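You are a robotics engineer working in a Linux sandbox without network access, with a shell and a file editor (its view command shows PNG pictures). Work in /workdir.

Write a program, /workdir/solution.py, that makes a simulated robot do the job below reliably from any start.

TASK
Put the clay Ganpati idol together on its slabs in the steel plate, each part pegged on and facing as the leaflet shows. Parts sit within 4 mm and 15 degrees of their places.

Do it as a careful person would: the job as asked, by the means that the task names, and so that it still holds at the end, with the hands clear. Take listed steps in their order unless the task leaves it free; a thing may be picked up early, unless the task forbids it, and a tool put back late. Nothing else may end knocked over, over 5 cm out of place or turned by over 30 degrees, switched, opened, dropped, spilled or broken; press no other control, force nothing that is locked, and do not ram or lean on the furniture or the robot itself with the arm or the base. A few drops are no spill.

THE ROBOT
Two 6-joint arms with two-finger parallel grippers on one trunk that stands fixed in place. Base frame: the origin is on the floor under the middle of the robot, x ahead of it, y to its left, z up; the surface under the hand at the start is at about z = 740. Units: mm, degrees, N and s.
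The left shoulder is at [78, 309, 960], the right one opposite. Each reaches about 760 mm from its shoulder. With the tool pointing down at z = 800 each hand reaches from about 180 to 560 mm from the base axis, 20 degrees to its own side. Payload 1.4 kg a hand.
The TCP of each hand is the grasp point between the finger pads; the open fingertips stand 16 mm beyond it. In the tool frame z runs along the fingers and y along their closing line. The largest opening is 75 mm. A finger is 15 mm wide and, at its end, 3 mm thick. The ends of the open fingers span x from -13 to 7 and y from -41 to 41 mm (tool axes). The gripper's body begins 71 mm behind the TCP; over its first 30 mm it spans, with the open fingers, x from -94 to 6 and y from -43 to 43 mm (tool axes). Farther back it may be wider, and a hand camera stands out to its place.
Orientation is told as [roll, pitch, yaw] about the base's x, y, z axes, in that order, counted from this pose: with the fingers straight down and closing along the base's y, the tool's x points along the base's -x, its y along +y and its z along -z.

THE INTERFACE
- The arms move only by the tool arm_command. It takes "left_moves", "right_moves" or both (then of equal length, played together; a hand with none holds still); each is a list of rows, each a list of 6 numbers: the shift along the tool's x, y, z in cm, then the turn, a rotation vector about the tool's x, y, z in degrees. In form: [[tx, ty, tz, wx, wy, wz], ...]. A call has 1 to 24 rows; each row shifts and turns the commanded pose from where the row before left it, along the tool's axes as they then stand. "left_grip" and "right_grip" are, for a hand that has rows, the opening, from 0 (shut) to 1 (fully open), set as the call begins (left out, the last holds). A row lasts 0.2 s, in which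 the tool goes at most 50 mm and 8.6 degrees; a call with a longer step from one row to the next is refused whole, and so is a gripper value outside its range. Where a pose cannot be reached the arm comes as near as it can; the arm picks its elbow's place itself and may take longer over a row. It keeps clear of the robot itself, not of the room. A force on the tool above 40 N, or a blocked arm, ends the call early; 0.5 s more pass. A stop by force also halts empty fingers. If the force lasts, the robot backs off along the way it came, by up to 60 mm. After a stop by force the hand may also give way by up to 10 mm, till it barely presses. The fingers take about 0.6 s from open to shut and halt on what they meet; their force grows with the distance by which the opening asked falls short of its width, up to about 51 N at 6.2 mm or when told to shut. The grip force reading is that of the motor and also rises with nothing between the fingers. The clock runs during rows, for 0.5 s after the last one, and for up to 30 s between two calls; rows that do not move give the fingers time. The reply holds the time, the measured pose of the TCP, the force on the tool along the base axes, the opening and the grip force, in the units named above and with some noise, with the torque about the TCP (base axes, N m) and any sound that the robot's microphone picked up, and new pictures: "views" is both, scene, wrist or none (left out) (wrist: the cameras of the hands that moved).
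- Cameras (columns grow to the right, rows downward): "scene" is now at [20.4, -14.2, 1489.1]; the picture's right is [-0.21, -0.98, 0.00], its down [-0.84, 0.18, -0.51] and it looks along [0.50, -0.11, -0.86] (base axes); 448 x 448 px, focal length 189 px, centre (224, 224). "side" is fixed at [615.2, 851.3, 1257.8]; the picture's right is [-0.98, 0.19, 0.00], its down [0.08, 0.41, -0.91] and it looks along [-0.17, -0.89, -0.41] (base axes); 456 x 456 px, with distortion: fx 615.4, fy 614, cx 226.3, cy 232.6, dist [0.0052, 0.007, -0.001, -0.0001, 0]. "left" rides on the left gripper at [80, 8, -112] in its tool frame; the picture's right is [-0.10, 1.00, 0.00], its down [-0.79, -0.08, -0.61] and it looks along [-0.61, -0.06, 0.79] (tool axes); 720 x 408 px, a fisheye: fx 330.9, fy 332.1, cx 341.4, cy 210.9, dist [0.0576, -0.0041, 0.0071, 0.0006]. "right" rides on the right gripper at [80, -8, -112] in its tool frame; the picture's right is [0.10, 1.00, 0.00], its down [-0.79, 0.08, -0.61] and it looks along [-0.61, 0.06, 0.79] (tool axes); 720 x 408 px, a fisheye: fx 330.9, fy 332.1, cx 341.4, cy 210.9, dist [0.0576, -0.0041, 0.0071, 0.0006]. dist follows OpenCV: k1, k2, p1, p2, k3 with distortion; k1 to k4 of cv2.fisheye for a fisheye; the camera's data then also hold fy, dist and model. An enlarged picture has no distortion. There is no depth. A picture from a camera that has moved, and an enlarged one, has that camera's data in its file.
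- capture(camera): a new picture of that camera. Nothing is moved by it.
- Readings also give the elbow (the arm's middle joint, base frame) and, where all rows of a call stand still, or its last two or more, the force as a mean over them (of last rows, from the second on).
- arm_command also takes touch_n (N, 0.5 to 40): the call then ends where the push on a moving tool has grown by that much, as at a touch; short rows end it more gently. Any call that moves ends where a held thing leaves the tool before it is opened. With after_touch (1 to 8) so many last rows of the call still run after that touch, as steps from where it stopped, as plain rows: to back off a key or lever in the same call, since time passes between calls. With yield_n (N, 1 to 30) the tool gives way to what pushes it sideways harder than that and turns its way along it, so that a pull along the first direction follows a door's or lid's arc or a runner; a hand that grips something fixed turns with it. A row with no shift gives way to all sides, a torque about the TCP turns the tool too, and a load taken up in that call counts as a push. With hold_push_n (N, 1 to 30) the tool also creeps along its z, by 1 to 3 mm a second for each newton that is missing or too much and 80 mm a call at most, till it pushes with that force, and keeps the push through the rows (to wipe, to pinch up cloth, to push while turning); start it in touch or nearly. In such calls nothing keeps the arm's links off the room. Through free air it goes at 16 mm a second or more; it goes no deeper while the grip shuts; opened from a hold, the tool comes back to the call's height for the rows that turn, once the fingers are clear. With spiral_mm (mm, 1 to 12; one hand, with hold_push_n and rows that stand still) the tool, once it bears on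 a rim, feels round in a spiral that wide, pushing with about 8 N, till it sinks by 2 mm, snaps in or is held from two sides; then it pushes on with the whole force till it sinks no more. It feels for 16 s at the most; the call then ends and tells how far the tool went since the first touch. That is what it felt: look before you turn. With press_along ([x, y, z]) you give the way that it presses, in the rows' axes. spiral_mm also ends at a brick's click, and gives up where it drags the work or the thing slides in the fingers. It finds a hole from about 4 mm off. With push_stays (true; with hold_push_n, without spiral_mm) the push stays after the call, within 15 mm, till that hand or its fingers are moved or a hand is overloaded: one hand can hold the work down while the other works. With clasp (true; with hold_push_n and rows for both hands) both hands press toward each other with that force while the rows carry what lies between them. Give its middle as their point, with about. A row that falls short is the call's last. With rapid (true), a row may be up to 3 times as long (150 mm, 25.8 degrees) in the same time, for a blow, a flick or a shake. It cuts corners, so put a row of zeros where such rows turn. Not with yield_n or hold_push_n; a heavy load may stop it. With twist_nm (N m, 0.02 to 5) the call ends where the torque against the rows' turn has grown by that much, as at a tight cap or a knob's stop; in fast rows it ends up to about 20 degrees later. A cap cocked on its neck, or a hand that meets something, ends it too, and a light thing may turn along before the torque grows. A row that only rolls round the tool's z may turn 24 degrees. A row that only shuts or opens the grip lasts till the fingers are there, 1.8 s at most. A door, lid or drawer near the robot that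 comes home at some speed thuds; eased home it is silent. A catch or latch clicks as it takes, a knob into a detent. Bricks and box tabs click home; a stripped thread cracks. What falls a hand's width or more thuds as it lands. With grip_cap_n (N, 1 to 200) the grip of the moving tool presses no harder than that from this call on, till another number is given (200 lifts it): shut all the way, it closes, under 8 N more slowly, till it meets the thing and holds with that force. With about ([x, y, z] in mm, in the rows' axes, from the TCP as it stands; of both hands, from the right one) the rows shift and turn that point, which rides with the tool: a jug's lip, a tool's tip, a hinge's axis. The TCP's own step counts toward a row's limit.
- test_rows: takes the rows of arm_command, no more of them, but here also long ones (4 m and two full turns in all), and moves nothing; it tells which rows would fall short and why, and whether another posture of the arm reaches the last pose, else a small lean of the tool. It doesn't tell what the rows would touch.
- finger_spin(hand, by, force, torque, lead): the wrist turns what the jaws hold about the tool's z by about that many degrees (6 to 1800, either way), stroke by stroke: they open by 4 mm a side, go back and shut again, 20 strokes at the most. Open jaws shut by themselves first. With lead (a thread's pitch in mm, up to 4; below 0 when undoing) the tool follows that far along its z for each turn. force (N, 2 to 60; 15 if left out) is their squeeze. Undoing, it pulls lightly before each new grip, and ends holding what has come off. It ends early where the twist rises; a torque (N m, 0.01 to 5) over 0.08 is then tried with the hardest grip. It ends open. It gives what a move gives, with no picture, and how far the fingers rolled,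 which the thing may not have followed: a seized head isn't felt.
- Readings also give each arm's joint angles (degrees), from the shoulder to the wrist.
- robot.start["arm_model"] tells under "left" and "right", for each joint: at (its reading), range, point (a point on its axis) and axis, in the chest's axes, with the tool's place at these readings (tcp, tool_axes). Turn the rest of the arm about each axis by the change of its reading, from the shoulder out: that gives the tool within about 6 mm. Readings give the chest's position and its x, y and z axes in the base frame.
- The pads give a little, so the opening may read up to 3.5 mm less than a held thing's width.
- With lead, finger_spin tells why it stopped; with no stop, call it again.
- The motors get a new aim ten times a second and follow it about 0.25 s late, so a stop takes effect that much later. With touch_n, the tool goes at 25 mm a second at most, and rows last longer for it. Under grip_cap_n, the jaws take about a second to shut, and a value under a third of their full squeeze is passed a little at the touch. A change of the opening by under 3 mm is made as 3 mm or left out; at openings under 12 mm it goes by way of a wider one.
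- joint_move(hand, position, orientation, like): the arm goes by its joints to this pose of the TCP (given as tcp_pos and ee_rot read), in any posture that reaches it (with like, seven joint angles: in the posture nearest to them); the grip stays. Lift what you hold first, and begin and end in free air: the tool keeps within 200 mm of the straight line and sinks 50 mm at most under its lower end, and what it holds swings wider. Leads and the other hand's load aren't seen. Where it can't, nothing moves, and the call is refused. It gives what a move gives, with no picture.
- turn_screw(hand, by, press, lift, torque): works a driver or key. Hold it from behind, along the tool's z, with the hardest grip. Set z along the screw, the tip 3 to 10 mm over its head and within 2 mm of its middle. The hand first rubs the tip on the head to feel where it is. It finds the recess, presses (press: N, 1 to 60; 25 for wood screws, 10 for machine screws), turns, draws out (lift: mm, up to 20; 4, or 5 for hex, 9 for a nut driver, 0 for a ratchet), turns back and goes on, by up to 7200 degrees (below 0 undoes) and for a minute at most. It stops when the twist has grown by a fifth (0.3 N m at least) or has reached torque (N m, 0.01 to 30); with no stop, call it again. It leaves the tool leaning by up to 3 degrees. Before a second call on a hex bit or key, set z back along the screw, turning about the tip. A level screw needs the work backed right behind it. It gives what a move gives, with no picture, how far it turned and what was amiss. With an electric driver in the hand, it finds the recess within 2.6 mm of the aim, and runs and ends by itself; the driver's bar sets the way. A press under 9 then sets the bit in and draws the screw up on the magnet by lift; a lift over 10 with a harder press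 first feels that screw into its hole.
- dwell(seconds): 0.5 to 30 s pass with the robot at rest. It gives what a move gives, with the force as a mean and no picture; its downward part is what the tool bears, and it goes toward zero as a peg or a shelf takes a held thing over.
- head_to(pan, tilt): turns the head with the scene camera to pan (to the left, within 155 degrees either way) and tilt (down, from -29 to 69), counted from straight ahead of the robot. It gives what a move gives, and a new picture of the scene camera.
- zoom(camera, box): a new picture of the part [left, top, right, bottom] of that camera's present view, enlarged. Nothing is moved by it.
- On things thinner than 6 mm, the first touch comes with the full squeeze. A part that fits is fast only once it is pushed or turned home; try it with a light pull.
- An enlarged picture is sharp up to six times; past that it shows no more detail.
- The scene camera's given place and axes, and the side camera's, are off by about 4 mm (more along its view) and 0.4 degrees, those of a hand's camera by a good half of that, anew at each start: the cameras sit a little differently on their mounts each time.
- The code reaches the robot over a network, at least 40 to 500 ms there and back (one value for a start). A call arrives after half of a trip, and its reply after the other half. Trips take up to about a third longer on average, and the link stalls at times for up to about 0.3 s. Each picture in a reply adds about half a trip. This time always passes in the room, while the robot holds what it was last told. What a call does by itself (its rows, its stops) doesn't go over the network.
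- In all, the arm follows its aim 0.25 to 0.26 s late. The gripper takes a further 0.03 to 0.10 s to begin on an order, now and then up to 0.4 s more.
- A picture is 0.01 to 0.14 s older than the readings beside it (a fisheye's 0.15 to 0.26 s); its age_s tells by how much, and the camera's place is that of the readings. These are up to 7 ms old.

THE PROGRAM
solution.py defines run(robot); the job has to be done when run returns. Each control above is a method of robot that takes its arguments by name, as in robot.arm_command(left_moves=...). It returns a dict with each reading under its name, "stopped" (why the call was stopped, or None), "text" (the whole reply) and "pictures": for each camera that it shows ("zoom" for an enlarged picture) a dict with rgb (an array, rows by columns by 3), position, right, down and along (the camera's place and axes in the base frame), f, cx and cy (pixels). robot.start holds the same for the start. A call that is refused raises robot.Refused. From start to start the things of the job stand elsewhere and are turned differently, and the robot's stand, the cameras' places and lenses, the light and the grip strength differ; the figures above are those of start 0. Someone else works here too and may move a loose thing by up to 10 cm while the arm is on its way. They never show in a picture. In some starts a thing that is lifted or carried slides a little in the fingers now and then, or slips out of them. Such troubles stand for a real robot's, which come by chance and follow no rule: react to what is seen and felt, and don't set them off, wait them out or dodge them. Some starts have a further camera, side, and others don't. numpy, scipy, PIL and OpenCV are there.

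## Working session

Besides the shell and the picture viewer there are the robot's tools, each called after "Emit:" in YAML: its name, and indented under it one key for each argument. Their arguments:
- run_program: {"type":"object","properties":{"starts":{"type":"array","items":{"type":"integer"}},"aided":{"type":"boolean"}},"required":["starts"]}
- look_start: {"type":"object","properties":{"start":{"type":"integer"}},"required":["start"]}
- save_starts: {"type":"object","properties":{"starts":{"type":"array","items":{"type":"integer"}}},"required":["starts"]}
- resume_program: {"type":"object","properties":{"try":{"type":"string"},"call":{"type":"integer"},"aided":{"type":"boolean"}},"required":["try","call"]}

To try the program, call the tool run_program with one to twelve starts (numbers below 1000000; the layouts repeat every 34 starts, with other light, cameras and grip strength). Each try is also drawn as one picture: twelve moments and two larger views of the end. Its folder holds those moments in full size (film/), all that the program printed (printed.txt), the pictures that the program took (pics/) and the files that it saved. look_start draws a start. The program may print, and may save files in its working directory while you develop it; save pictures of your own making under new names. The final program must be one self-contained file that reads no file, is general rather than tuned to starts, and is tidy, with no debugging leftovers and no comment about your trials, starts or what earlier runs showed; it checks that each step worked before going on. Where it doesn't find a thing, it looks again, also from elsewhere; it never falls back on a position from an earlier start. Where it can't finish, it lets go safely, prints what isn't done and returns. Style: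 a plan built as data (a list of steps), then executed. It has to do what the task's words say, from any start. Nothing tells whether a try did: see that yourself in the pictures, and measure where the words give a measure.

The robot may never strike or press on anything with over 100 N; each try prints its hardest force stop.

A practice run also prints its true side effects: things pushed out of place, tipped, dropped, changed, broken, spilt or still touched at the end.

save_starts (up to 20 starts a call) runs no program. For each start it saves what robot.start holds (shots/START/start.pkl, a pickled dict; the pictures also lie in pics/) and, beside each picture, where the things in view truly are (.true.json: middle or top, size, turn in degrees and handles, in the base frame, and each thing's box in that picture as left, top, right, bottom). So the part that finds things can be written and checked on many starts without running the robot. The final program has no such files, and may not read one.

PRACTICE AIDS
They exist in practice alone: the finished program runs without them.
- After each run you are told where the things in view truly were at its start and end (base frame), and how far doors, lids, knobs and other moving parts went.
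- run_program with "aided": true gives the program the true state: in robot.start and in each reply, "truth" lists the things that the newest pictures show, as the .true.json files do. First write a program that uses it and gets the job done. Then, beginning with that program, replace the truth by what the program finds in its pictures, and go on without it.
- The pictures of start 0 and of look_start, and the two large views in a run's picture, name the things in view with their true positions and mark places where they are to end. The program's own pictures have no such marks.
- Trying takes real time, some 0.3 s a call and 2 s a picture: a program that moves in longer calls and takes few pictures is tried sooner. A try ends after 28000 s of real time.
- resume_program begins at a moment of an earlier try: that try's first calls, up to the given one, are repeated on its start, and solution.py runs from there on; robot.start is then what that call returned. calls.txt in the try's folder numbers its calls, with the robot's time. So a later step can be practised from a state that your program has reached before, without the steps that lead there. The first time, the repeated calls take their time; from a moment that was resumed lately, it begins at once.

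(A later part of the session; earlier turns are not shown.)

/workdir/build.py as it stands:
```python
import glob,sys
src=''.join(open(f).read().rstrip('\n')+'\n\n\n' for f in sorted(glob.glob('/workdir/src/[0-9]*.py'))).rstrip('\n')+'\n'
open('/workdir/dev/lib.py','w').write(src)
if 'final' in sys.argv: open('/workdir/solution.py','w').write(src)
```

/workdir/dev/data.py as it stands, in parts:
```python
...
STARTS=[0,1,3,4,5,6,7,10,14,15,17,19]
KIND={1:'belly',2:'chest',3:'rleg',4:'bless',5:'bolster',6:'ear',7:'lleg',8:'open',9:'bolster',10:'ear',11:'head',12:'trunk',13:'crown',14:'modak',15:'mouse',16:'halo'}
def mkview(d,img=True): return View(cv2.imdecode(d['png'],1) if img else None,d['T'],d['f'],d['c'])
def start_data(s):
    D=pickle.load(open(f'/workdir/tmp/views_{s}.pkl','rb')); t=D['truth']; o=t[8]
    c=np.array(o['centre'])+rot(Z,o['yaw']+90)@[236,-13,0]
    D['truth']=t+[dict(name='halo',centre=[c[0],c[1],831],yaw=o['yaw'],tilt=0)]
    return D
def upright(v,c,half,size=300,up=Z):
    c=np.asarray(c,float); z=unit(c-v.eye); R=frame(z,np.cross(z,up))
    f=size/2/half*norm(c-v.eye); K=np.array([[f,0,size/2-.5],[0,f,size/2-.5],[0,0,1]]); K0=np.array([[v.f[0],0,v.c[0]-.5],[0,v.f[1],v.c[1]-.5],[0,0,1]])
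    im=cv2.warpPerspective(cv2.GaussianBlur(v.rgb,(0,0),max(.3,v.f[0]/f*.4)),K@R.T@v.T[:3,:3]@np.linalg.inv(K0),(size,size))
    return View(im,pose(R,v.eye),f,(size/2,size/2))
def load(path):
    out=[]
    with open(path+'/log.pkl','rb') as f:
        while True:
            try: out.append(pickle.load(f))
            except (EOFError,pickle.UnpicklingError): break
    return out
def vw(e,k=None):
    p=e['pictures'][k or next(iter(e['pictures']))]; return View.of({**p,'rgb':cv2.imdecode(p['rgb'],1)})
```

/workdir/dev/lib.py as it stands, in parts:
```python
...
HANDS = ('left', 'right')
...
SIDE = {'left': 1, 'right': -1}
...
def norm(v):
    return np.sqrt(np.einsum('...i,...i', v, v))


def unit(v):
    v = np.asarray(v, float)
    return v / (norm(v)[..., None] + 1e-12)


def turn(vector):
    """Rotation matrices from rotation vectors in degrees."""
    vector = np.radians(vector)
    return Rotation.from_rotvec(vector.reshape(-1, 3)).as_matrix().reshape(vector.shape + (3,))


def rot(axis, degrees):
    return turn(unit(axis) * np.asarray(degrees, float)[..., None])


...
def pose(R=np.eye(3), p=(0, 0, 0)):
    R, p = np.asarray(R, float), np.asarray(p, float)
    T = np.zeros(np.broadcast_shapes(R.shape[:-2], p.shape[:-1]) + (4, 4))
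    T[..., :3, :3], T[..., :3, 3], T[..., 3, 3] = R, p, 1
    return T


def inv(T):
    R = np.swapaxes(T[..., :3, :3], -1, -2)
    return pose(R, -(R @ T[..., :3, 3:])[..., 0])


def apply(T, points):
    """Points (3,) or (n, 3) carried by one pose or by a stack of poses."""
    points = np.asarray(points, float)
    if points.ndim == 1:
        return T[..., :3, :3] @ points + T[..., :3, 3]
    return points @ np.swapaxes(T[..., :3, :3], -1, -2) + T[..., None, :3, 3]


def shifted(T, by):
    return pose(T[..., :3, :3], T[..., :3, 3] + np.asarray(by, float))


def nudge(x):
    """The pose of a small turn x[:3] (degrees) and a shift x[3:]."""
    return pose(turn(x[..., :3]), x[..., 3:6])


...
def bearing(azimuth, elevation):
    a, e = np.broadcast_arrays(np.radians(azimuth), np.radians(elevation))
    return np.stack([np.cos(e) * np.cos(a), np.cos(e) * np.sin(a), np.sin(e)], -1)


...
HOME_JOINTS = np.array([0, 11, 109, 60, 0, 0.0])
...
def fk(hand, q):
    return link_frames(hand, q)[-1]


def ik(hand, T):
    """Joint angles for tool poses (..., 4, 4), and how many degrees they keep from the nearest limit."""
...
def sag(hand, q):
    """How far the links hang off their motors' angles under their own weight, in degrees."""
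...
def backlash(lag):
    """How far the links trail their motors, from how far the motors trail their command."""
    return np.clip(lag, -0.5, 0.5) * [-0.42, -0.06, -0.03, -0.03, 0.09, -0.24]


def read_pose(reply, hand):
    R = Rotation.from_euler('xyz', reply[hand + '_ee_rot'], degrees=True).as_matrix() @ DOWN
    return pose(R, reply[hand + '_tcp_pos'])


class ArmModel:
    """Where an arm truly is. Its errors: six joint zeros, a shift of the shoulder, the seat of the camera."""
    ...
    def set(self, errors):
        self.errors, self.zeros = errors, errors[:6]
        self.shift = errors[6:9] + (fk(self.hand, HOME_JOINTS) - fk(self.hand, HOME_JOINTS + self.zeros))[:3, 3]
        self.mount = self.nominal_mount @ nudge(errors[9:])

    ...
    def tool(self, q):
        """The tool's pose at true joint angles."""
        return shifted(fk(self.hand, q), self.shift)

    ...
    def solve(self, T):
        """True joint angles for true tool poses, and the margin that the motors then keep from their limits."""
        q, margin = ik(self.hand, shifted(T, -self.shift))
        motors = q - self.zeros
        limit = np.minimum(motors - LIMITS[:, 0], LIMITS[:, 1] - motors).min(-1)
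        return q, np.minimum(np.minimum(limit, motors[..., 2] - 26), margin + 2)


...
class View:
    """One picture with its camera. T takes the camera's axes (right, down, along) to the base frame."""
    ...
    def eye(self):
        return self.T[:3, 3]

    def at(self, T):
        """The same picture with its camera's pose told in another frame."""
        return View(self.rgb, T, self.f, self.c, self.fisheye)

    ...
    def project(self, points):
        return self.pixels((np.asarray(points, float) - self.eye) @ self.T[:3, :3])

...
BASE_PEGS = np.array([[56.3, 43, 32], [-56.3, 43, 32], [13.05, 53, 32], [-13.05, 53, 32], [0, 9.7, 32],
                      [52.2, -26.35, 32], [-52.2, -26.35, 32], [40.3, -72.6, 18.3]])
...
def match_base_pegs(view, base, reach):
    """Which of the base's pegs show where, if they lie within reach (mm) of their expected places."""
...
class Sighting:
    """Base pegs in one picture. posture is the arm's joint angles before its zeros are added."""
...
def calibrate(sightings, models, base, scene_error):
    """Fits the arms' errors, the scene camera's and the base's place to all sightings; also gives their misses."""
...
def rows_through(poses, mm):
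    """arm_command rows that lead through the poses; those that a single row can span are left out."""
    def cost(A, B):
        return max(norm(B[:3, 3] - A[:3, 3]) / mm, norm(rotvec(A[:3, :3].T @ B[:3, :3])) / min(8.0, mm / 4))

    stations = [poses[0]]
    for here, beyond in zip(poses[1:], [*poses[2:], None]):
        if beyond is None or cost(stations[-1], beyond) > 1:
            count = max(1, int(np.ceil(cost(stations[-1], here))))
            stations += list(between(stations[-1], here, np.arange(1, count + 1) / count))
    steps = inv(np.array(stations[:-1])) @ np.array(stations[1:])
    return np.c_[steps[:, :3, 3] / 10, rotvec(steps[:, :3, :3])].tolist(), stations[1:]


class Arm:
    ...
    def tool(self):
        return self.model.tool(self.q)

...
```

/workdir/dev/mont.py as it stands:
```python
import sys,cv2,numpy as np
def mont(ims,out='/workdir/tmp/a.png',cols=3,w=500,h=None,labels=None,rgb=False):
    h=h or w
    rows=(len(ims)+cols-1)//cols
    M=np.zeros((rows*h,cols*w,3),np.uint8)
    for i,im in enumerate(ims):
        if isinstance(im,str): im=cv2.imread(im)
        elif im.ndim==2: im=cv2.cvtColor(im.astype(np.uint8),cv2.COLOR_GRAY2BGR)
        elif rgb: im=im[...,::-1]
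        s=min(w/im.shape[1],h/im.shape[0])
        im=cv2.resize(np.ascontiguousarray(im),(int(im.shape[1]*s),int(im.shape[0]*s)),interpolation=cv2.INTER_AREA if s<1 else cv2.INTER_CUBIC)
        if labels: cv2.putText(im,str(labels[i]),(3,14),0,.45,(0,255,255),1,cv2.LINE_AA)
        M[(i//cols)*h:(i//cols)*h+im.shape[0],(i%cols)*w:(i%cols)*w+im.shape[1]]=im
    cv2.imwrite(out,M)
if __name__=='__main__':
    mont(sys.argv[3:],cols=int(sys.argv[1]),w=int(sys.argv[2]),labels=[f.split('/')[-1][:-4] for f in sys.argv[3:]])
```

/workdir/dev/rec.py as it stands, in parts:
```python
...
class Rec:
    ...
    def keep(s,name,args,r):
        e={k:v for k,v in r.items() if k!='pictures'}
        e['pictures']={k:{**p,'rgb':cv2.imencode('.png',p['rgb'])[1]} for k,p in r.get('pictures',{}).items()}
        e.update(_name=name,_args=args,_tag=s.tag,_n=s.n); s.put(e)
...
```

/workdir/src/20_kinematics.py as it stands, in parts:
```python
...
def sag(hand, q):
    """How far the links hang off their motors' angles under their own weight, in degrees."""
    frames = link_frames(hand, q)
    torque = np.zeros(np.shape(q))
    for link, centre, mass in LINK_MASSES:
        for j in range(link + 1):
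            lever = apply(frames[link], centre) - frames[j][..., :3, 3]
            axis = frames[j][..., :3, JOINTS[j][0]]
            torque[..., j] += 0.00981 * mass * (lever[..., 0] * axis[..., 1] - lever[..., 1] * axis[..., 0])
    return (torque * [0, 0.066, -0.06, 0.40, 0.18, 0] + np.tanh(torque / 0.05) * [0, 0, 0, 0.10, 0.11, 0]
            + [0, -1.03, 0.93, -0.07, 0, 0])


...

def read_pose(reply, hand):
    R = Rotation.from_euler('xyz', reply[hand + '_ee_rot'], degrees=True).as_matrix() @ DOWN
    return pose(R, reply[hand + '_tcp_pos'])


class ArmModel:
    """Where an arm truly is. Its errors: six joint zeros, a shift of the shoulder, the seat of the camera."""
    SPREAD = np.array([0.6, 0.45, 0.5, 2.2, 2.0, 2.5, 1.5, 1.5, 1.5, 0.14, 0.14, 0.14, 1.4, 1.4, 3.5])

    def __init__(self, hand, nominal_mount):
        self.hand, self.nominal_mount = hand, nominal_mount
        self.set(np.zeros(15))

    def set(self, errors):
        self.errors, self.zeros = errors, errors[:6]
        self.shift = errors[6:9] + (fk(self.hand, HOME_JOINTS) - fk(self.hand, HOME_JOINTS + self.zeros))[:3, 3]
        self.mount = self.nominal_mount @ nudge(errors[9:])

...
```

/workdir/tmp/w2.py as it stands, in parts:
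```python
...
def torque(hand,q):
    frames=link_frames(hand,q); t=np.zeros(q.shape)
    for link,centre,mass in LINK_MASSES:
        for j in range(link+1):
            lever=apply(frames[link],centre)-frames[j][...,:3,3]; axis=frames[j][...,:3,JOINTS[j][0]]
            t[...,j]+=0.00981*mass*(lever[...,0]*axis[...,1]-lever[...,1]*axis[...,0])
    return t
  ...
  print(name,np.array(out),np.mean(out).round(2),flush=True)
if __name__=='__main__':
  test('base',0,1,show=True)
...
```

```bash
cd /workdir; cat > tmp/w3.py <<'E'
import sys; sys.path.insert(0,'/workdir/dev')
from data import *
np.set_printoptions(precision=2)
for r in ('009','010'):
  for s in (13,5,9):
    L=load(f'runs/{r}_start{s}'); e=[e for e in L if 'errors' in e][0]
    for h in HANDS:
        m=ArmModel(h,np.eye(4)); m.set(e['errors'][h]); print(r,s,h[0],m.errors[:6],m.errors[9:],m.shift-apply(e['W'],L[0]['truth'][0]['centre'])+L[0]['truth'][0]['centre'])
ims=[]
for s in (13,2):
  L=load(f'runs/011_start{s}'); L2=load('runs/010_start13'); err=[e for e in L2 if 'errors' in e][0]['errors']
  for a,e in zip(L,L[1:]):
    if e['_name']=='mark' and e['_tag'][0]=='fingers' and e['gap']<50:
        h=e['h']; M=inv(read_pose(L[0],h))@vw(L[0],h).T@(nudge(err[h][9:]) if s==13 else np.eye(4)); v=vw(a).at(M); im=np.clip((v.rgb/255.)**.6*255,0,255).astype(np.uint8).copy()
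        for sg in(1,-1):
            p=v.project(np.array([[7,0,-40],[7,0,0],[7,0,16],[-3,0,16],[-17,0,0]])+[0,sg*e['gap']/2,0]); cv2.polylines(im,[p.astype(int)],False,(255,0,0),1)
        ims.append(im[100:500,100:620])
mont(ims,cols=4,w=470,h=362,rgb=True)
E
python tmp/w3.py
```

```text
009 13 l [-0.59  0.26 -0.2   1.53  2.55  5.04] [-0.15 -0.03 -0.02  1.15 -1.18  1.58] [ 4.46 -5.47 -0.99]
009 13 r [ 0.07 -0.22  0.21  1.67 -1.13  2.59] [ 0.13  0.04 -0.03  1.99  1.56 -0.52] [ 7.63  0.72 -1.51]
009 5 l [-0.03  0.16 -1.02  4.77 -0.49  0.99] [-0.07 -0.05 -0.07  1.65 -2.87  5.05] [13.98  2.42 -8.33]
009 5 r [ 0.   -0.28  0.3   0.52 -0.98 -1.56] [-0.1  -0.01 -0.06  1.09  0.04  1.92] [3.07 3.55 0.34]
009 9 l [ 0.34  0.33 -0.44  1.17 -1.34  0.69] [-0.01 -0.02  0.01 -0.79  0.39  1.54] [ 5.28  1.76 -3.98]
009 9 r [ 0.51 -0.03  0.44  0.26 -1.51  1.91] [-0.35 -0.05 -0.05  0.31  0.11 -6.39] [ 4.92 -0.14  1.42]
010 13 l [-0.7   0.32 -0.09  1.37  2.52  5.07] [-0.14 -0.02 -0.01  1.15 -1.11  1.88] [ 5.55 -4.44  0.19]
010 13 r [ 0.48 -0.2   0.36  1.51 -1.27  3.13] [ 0.18  0.08  0.01  1.63  1.59 -0.19] [ 8.56 -0.95 -0.39]
010 5 l [-0.04  0.45 -1.09  4.8  -0.6   0.85] [ 0.17  0.13  0.09  0.7  -1.12  4.67] [15.15  2.17 -6.94]
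010 5 r [ 0.26 -0.23  0.2   0.56 -0.96 -1.41] [0.03 0.04 0.   0.73 0.23 1.76] [3.6  1.75 0.24]
010 9 l [ 0.21  0.26 -0.58  1.29 -1.31  0.46] [-0.06 -0.01  0.02 -0.78  0.19  1.32] [ 5.8   2.53 -5.48]
010 9 r [ 0.64  0.01  0.33  0.33 -1.43  1.95] [-0.38 -0.04 -0.03  0.34 -0.06 -6.66] [ 5.45 -1.42  1.23]
```

View /workdir/tmp/a.png

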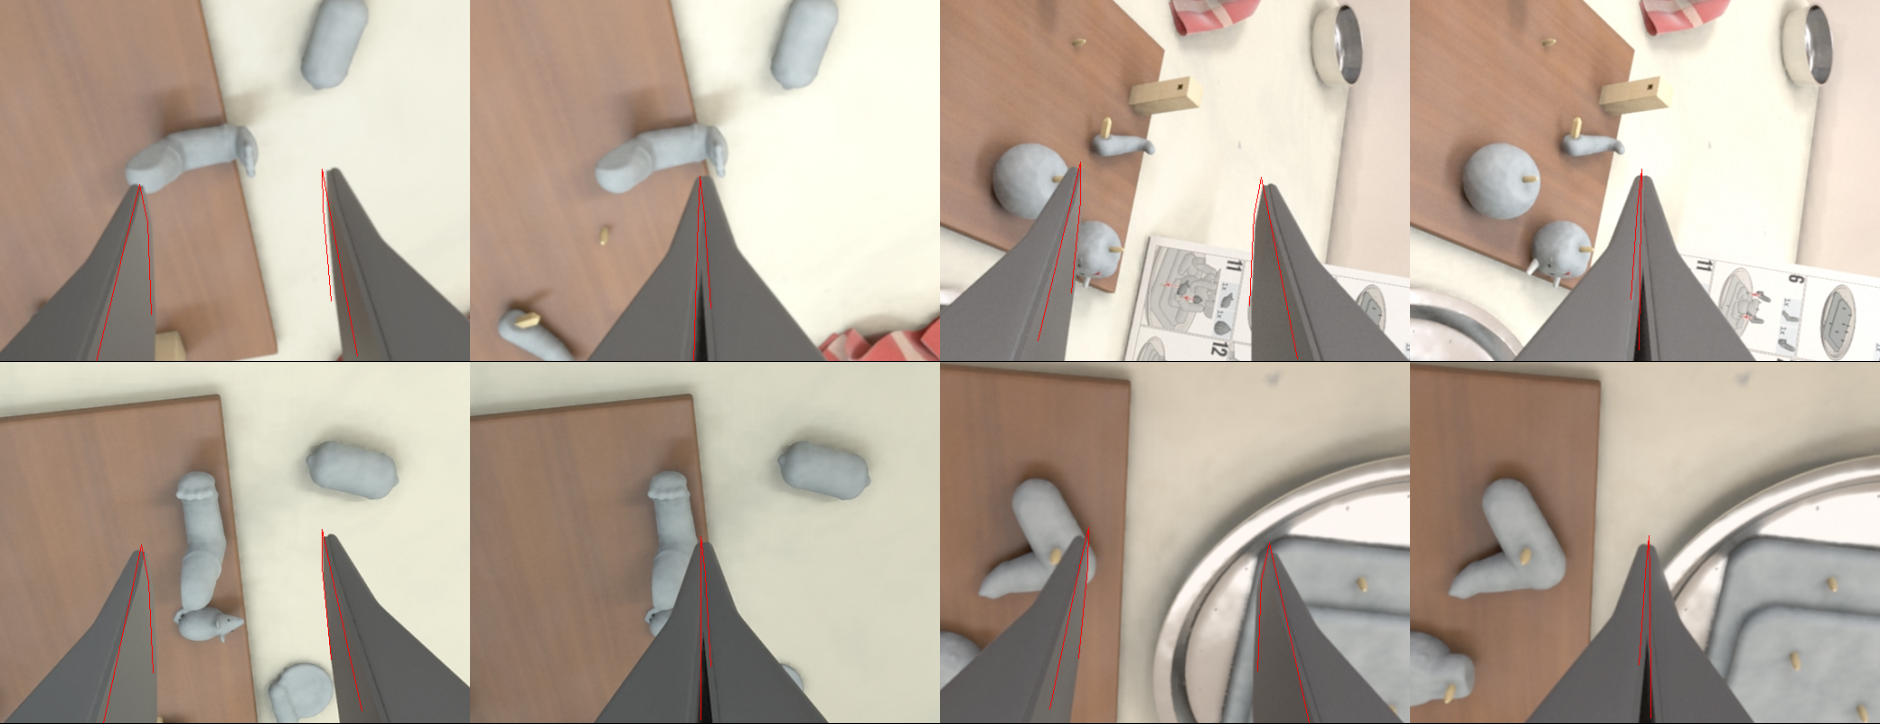

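```bash
cd /workdir; cat > tmp/w4.py <<'E'
import sys; sys.path.insert(0,'/workdir/dev')
from data import *
import lib
np.set_printoptions(precision=2)
def replay(L):
    aim={h:read_pose(L[0],h) for h in HANDS}; mot={h:ik(h,aim[h])[0] for h in HANDS}
    for e in L:
        if e['_name']=='arm_command':
            for h in HANDS:
                for r in e['_args'].get(h+'_moves',[]): aim[h]=aim[h]@pose(turn(np.array(r[3:])),np.array(r[:3])*10)
                mot[h]=ik(h,read_pose(e,h))[0]
        yield e,{h:ik(h,aim[h])[0] for h in HANDS},dict(mot)
def sights(L,B,M):
    S=[]
    for e,aim,mot in replay(L):
        if e['_name']=='zoom' and (e['_tag']=='cal' or e['_tag'][0]=='wide'):
            h=e['_args']['camera']; v=vw(e); q=ik(h,v.T@inv(M[h]))[0]; lag=aim[h]-q; p=q+sag(h,q)+backlash(lag if abs(lag).max()<1.5 else lag*0)
            v=v.at(fk(h,p)@M[h]); r=match_base_pegs(v,B,70); v.rgb=None
            if r is not None and len(r[0])>5: S.append(Sighting(h,v,p,*r))
    return S
if __name__=='__main__':
  s=13; L=load(f'runs/010_start{s}'); b=L[0]['truth'][0]; B=pose(rot(Z,b['yaw']),[*b['centre'][:2],740]); M={h:inv(read_pose(L[0],h))@vw(L[0],h).T for h in HANDS}
  S1=sights(L,B,M); S2=sights(load(f'runs/011_start{s}'),B,M); sets=[]
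  for S,sp in ((S1,1.5),(S1+S2,1.5),(S1+S2,10)):
    ArmModel.SPREAD[6:9]=sp; mod={h:ArmModel(h,M[h]) for h in HANDS}; BB,_,miss=calibrate(S,mod,B,np.eye(4)); print(np.median(miss),BB[:3,3],[mod[h].errors for h in HANDS]); sets.append(mod)
  ims=[];lab=[]
  for e,aim,mot in replay(L):
    if e['_name']=='zoom' and e['_tag']=='gripper': last=(e,aim,mot)
    if e['_name']=='mark' and e['_tag']=='gripper':
        z,aim,mot=last; v=vw(z); mot['right']=ik('right',v.T@inv(M['right']))[0]; im=np.clip((v.rgb/255.)**.6*255,0,255).astype(np.uint8).copy()
        for mod,c in zip(sets,((255,0,0),(0,255,0),(0,0,255))):
            T={h:mod[h].tool(mot[h]+sag(h,mot[h])+backlash(aim[h]-mot[h])+mod[h].zeros) for h in HANDS}; u=v.at(inv(T['left'])@T['right']@mod['right'].mount)
            for sg in(1,-1):
                p=u.project(np.array([[7,0,-40],[7,0,0],[7,0,16],[-3,0,16],[-17,0,0]])+[0,sg*e['gap']/2,0]); cv2.polylines(im,[p.astype(int)],False,c,1)
        u=View(im,u.T,u.f,u.c); ims.append(upright(u,(0,0,0),55,380,-Z).rgb); lab.append(str(mot['right'].round(0)))
  mont(ims[:10],cols=5,w=380,rgb=True,labels=lab)
E
python tmp/w4.py
```

```text
0.4681082581238466 [ 421.57 -150.75  740.  ] [array([-0.7 ,  0.32, -0.09,  1.37,  2.52,  5.07, -0.13,  1.8 ,  0.56, -0.14, -0.02, -0.01,  1.15, -1.11,  1.88]), array([ 0.48, -0.2 ,  0.36,  1.51, -1.27,  3.13,  0.13, -1.8 ,  0.48,  0.18,  0.08,  0.01,  1.63,  1.59, -0.19])]
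0.9452290041148372 [ 419.97 -149.37  740.  ] [array([-0.91,  0.43,  0.23,  1.3 ,  2.36,  4.45, -0.12,  1.02,  0.7 , -0.03, -0.07, -0.09,  2.14, -0.08,  1.19]), array([ 0.69,  0.2 ,  0.03,  1.77, -1.11,  2.72,  0.13, -1.02,  0.91, -0.04,  0.16,  0.09,  1.26,  0.75,  0.08])]
0.9434752928844816 [ 420.3  -149.21  740.  ] [array([-0.81,  0.43,  0.23,  1.3 ,  2.36,  4.45, -0.53,  1.05,  0.7 , -0.03, -0.07, -0.09,  2.12, -0.08,  1.19]), array([ 0.79,  0.2 ,  0.03,  1.77, -1.11,  2.71,  0.71, -1.02,  0.91, -0.04,  0.16,  0.1 ,  1.27,  0.74,  0.08])]
```

View /workdir/tmp/a.png

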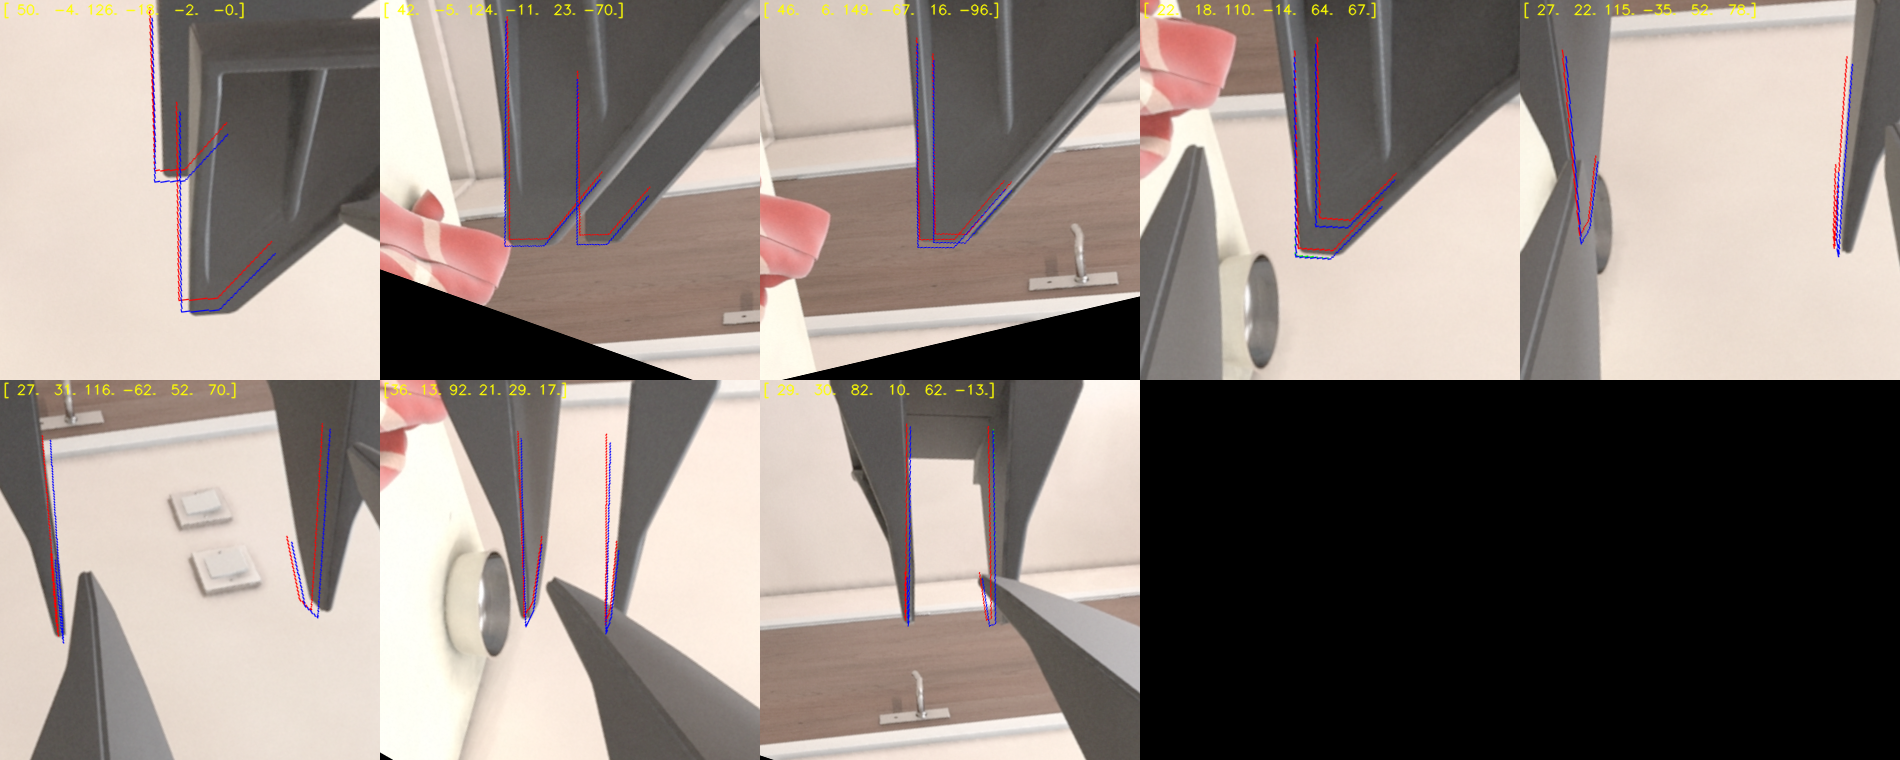

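```bash
cd /workdir; cat > tmp/w5.py <<'E'
import sys,glob,os; sys.path.insert(0,'/workdir/dev'); sys.path.insert(0,'/workdir/tmp')
from data import *
from w4 import replay
D={}
for run in sorted(glob.glob('runs/0[01]*')):
    if not os.path.exists(run+'/log.pkl') or run[5:8] not in('006','007','009','010','011'): continue
    s=int(run.split('start')[1]); L=load(run); b=L[0]['truth'][0]; B=pose(rot(Z,b['yaw']),[*b['centre'][:2],740]); M={h:inv(read_pose(L[0],h))@vw(L[0],h).T for h in HANDS}
    d=D.setdefault(s,dict(B=B,M=M,O={h:[] for h in HANDS})); prev=None
    bad=set()
    for n,(e,aim,mot) in enumerate(replay(L)):
        if e['_name']=='arm_command':
            if e['stopped']: break
            if 'out of reach' in e['text']: bad|={h for h in HANDS if h+'_moves' in e['_args']}
        t=e.get('_tag')
        if e['_name']=='zoom' and t and (t=='cal' or t[0] in('wide','zoom')):
            h=e['_args']['camera']
            if h in bad: continue
            v=vw(e); q=ik(h,v.T@inv(M[h]))[0]; lag=aim[h]-q
            v=v.at(fk(h,q+sag(h,q))@M[h]); r=match_base_pegs(v,B,70)
            if r is None or len(r[0])<6: continue
            uv=np.zeros((8,2)); w=np.zeros(8); uv[r[0]]=(r[1]-v.c)/v.f; w[r[0]]=1
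            d['O'][h].append((q,lag,uv,w,int(run[5:8])))
for s,d in D.items(): d['O']={h:[np.array(c) for c in zip(*o)] for h,o in d['O'].items()}; print(s,[len(o[0]) for o in d['O'].values()],end='; ')
pickle.dump(D,open('tmp/allcal.pkl','wb'))
E
python tmp/w5.py; cat > tmp/w6.py <<'E'
import sys; sys.path.insert(0,'/workdir/dev'); sys.path.insert(0,'/workdir/tmp')
from data import *
from w2 import torque
np.set_printoptions(precision=3)
D=pickle.load(open('tmp/allcal.pkl','rb'))
for d in D.values(): d['t']={h:torque(h,d['O'][h][0]) for h in HANDS}
def feats(q,t,lag,mode):
    F=[]; lag=np.clip(lag,-.6,.6)
    def add(name,j,v):
        e=np.zeros(q.shape); e[:,j]=v; F.append((name+str(j+1),e))
    for j in (1,2,3,4): add('tau',j,t[:,j])
    for j in (1,2,3): add('c',j,1)
    if 'L' in mode:
        for j in range(6): add('lag',j,lag[:,j])
    if 'S' in mode:
        for j in range(6): add('sgn',j,np.tanh(lag[:,j]/.05))
    for j in (3,4): add('play',j,np.tanh(t[:,j]/.05))
    if 'P' in mode:
        for j in (1,2): add('play',j,np.tanh(t[:,j]/.3))
    if 'G' in mode:
        for j in range(6): add('gain',j,(q[:,j]-HOME_JOINTS[j])/57)
    return [f[0] for f in F],np.array([f[1] for f in F])
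sig=np.r_[.6,.5,.5,2.2,2,2.5,2,2,2,.14,.14,.14,1.4,1.4,3.5]
def res(d,x,g,mode):
    out=[]; B=d['B']@pose(rot(Z,x[30]),[x[31],x[32],0]); P=apply(B,BASE_PEGS)
    for k,h in enumerate(HANDS):
        q,lag,uv,w,run=d['O'][h]; e=x[15*k:15*k+15]; qq=q+e[:6]+np.tensordot(g[7:],d['F'][h],1)
        nom=HOME_JOINTS+10*np.array([g[0]*SIDE[h],g[1],g[2],g[3],0,0]); shift=e[6:9]+(fk(h,nom)-fk(h,nom+e[:6]))[:3,3]+g[4:7]*[1,SIDE[h],1]
        p=apply(inv(shifted(fk(h,qq),shift)@d['M'][h]@nudge(e[9:])),P); r=(p[...,:2]/p[...,2:]-uv)*norm(p)[...,None]
        out.append((r/(.3+norm(p)[...,None]/400))[w>0].ravel())
    return np.r_[np.concatenate(out),x/np.r_[sig,sig,.3,.3,.3]]
for mode in sys.argv[1:]:
  for d in D.values():
    d['F']={}
    for h in HANDS: names,d['F'][h]=feats(d['O'][h][0],d['t'][h],d['O'][h][1],mode)
  n=7+len(names); g=np.zeros(n); XX=[np.zeros(33) for _ in D]
  for it in range(7):
    H=np.eye(n)*1e-0;b=g*1e-0; keep=[]; cost=0
    for d,x in zip(D.values(),XX):
        z=np.r_[x,g]; f=lambda z:res(d,z[:33],z[33:],mode); r=f(z); J=np.stack([(f(z+e*1e-4)-r)/1e-4 for e in np.eye(33+n)],1)
        w=1/np.sqrt(1+r**2)/3; w[-33:]=1; A=J.T@(J*w[:,None]); c=J.T@(r*w); Ai=np.linalg.inv(A[:33,:33]); cost+=(2*(np.sqrt(1+r[:-33]**2)-1)).sum()/3+(r[-33:]**2).sum()
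        H+=A[33:,33:]-A[33:,:33]@Ai@A[:33,33:]; b+=c[33:]-A[33:,:33]@Ai@c[:33]; keep.append((Ai,A[:33,33:],c[:33]))
    dg=-np.linalg.solve(H,b)*(it>0); g+=dg
    for x,(Ai,Ab,c) in zip(XX,keep): x-=Ai@(c+Ab@dg)
  print(mode,'%.0f'%cost,np.median(abs(np.concatenate([res(d,x,g,mode)[:-33] for d,x in zip(D.values(),XX)])))*1.5,g[:7],' '.join('%s=%.3f'%p for p in zip(names,g[7:]))); print(np.std(np.array(XX)[:,:30].reshape(-1,15),0))
E
python tmp/w6.py L S LS LSP LSPG
```

```text
13 [85, 71]; 2 [69, 74]; 9 [54, 60]; 0 [9, 9]; 1 [8, 10]; 10 [10, 9]; 14 [10, 9]; 15 [10, 10]; 17 [10, 8]; 19 [10, 10]; 3 [9, 10]; 4 [8, 10]; 5 [44, 28]; 6 [10, 10]; 7 [10, 10]; L 1473 0.5359225126005167 [ 0.068  0.04   0.139 -0.275  0.315  0.771  1.538] tau2=0.048 tau3=0.004 tau4=0.293 tau5=0.241 c2=-0.519 c3=0.417 c4=-0.079 lag1=-0.373 lag2=-0.057 lag3=-0.002 lag4=-0.005 lag5=0.027 lag6=-0.164 play4=0.100 play5=0.095
[0.393 0.246 0.323 2.199 1.611 2.289 0.753 0.842 1.031 0.08  0.068 0.037 1.132 1.097 3.111]
S 1509 0.5353093910594826 [ 0.052  0.069  0.169 -0.322  0.33   0.772  1.494] tau2=0.047 tau3=0.005 tau4=0.272 tau5=0.317 c2=-0.513 c3=0.418 c4=-0.084 sgn1=-0.067 sgn2=-0.020 sgn3=0.005 sgn4=0.003 sgn5=0.041 sgn6=-0.056 play4=0.104 play5=0.091
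[0.384 0.251 0.311 2.209 1.609 2.287 0.731 0.835 1.046 0.079 0.068 0.035 1.097 1.118 3.068]
LS 1447 0.5205505571322468 [ 0.064  0.038  0.176 -0.304  0.305  0.793  1.508] tau2=0.047 tau3=0.004 tau4=0.286 tau5=0.224 c2=-0.505 c3=0.407 c4=-0.072 lag1=-0.305 lag2=-0.042 lag3=-0.007 lag4=-0.017 lag5=-0.103 lag6=0.008 sgn1=-0.018 sgn2=-0.006 sgn3=0.003 sgn4=0.006 sgn5=0.049 sgn6=-0.067 play4=0.101 play5=0.099
[0.388 0.25  0.321 2.207 1.613 2.289 0.745 0.849 1.02  0.08  0.068 0.036 1.13  1.096 3.089]
LSP 1447 0.5202915161542067 [ 0.064  0.039  0.176 -0.305  0.308  0.787  1.503] tau2=0.047 tau3=0.004 tau4=0.289 tau5=0.224 c2=-0.472 c3=0.207 c4=-0.075 lag1=-0.305 lag2=-0.041 lag3=-0.008 lag4=-0.016 lag5=-0.103 lag6=0.002 sgn1=-0.018 sgn2=-0.007 sgn3=0.003 sgn4=0.006 sgn5=0.049 sgn6=-0.065 play4=0.101 play5=0.100 play2=-0.042 play3=0.207
[0.388 0.25  0.32  2.206 1.613 2.289 0.745 0.849 1.02  0.08  0.067 0.036 1.129 1.097 3.088]
LSPG 1397 0.5058414023073416 [ 0.123  0.101  0.102 -0.252  0.085  1.079  1.52 ] tau2=0.059 tau3=0.025 tau4=0.398 tau5=0.502 c2=-0.562 c3=0.039 c4=0.231 lag1=-0.305 lag2=-0.059 lag3=-0.025 lag4=-0.025 lag5=-0.089 lag6=-0.018 sgn1=-0.018 sgn2=-0.004 sgn3=0.005 sgn4=0.008 sgn5=0.046 sgn6=-0.066 play4=0.101 play5=0.111 play2=-0.000 play3=0.039 gain1=-0.032 gain2=0.211 gain3=0.297 gain4=0.221 gain5=0.126 gain6=0.009
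[0.393 0.227 0.306 2.195 1.61  2.296 0.754 0.844 1.024 0.08  0.068 0.037 1.135 1.101 3.085]
```

```bash
cd /workdir; python - <<'E'
s=open('src/20_kinematics.py').read()
a=s.index("    return (torque * [0, 0.066"); b=s.index("def read_pose")
s=s[:a]+'''    return (torque * [0, 0.059, 0.025, 0.40, 0.50, 0] + np.tanh(torque / 0.05) * [0, 0, 0, 0.10, 0.11, 0]
            + (q - HOME_JOINTS) * [0, 0.0037, 0.0052, 0.0039, 0.0022, 0] + [0, -0.56, 0.08, 0.23, 0, 0])


def backlash(lag):
    """How far the links trail their motors, from how far the motors trail their command."""
    return np.clip(lag, -0.4, 0.4) * [-0.38, -0.07, 0, 0, 0, 0] + np.tanh(lag / 0.05) * [0, 0, 0, 0, 0.03, -0.07]


'''+s[b:]
s=s.replace("""        self.shift = errors[6:9] + (fk(self.hand, HOME_JOINTS) - fk(self.hand, HOME_JOINTS + self.zeros))[:3, 3]
""","""        home = fk(self.hand, [HOME_JOINTS, HOME_JOINTS + self.zeros])[:, :3, 3]
        self.shift = errors[6:9] + home[0] - home[1] + [0, 1.1 * SIDE[self.hand], 1.5]
""").replace("[0.6, 0.45, 0.5, 2.2, 2.0, 2.5, 1.5, 1.5, 1.5, 0.14, 0.14, 0.14, 1.4, 1.4, 3.5]","[0.5, 0.35, 0.4, 2.4, 2.0, 2.5, 1.3, 1.3, 1.3, 0.12, 0.12, 0.12, 1.3, 1.3, 3.4]")
open('src/20_kinematics.py','w').write(s)
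E
python build.py; python dev/extract.py 0 1 3 4 5 6 7 10 14 15 17 19 | cut -c1-60; cat > tmp/v2.py <<'E'
import sys; sys.path.insert(0,'/workdir/dev')
from data import *
ims=[];lab=[]; C={'trunk':[],'halo':[]}
for s in STARTS:
    D=start_data(s)
    for d in D['views']:
        if d['idx'] in(12,16):
            t=D['truth'][d['idx']]; r=rot(Z,-t['yaw'])@unit(d['T'][:3,3]-t['centre']); C[KIND[d['idx']]].append((r,d,t,s))
def add(k,az,el,f,half):
    w=bearing(az,el); r,d,t,s=max([c for c in C[k] if f(c[2])],key=lambda c:c[0]@w-(.03 if c[3] in(0,6,7,14,19) else 0))
    T=pose(rot(Z,t['yaw']),t['centre']); v=upright(mkview(d),t['centre'],half,320,Z if el<80 else T[:3,1]); im=v.rgb.copy()
    ax=[0,1] if r[2]>.8 else [0,2] if abs(r[1])>abs(r[0]) else [1,2]
    for a in range(-90,91,10):
        for b in range(-90,91,10):
            P=np.zeros(3);P[ax]=a,b; p=v.project(apply(T,P)).astype(int); cv2.circle(im,tuple(p),1,(255,0,0) if a*b else (255,255,0),-1)
    ims.append(im);lab.append('%s s%d t%d az%.0f el%.0f'%(k,s,t['tilt'],np.degrees(np.arctan2(r[1],r[0])),np.degrees(np.arcsin(r[2]))))
for az,el in ((-90,10),(0,10),(90,10),(180,10),(-90,85),(-45,40)): add('trunk',az,el,lambda t:t['tilt']==101,42)
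for ti in (88,61,77,53,69): add('trunk',0,35,lambda t:t['tilt']==ti,42)
add('trunk',0,85,lambda t:t['tilt']==88,42)
for az,el in ((-90,5),(-45,10),(0,5),(180,5),(-90,85),(-135,30)): add('halo',az,el,lambda t:True,95)
mont(ims,cols=6,w=320,labels=lab,rgb=True)
E
python tmp/v2.py
```

```text
0 20 0.2s 0.34 2.3 [0.7 0.4 0. ] -0.17 [-0.7 -0.   0.2 -1.4 
1 20 0.2s 0.64 1.1 [ 2.3 -0.8  0. ] 0.24 [ 0.9 -0.2  0.2 -1.
3 21 0.3s 0.55 2.1 [1.4 0.1 0. ] 0.3 [ 0.2 -0.1 -0.1 -1.7 -0
4 20 0.3s 0.42 1.4 [-1.3 -0.8  0. ] 0.33 [-0.2  0.5 -0.3  2.
5 21 0.3s 0.44 1.2 [ 2.4 -0.5  0. ] 0.44 [ 0.3  0.5 -0.6  4.
6 21 0.3s 0.5 1.1 [0.8 0.  0. ] 0.2 [-0.   0.2  0.1 -3.2  2.
7 21 0.2s 0.54 1.6 [ 1.2 -1.7  0. ] 0.33 [ 0.3  0.2 -0.7 -2.
10 21 0.2s 0.53 1.4 [-0.5  0.7  0. ] 0.07 [ 0.3  0.1  0.3 -1
14 20 0.3s 0.81 1.4 [-0.4 -0.7  0. ] 0.06 [-0.   0.3  0.  -1
15 20 0.4s 0.41 7.7 [ 1.6 -2.5  0. ] -0.35 [-0.5 -0.1  0.1  
17 20 0.2s 0.52 1.7 [ 0.5 -0.   0. ] -0.18 [ 0.4  0.2 -0.  -
19 21 0.3s 0.51 1.5 [ 1.3 -0.1  0. ] -0.31 [-0.7 -0.1  0.2  
```

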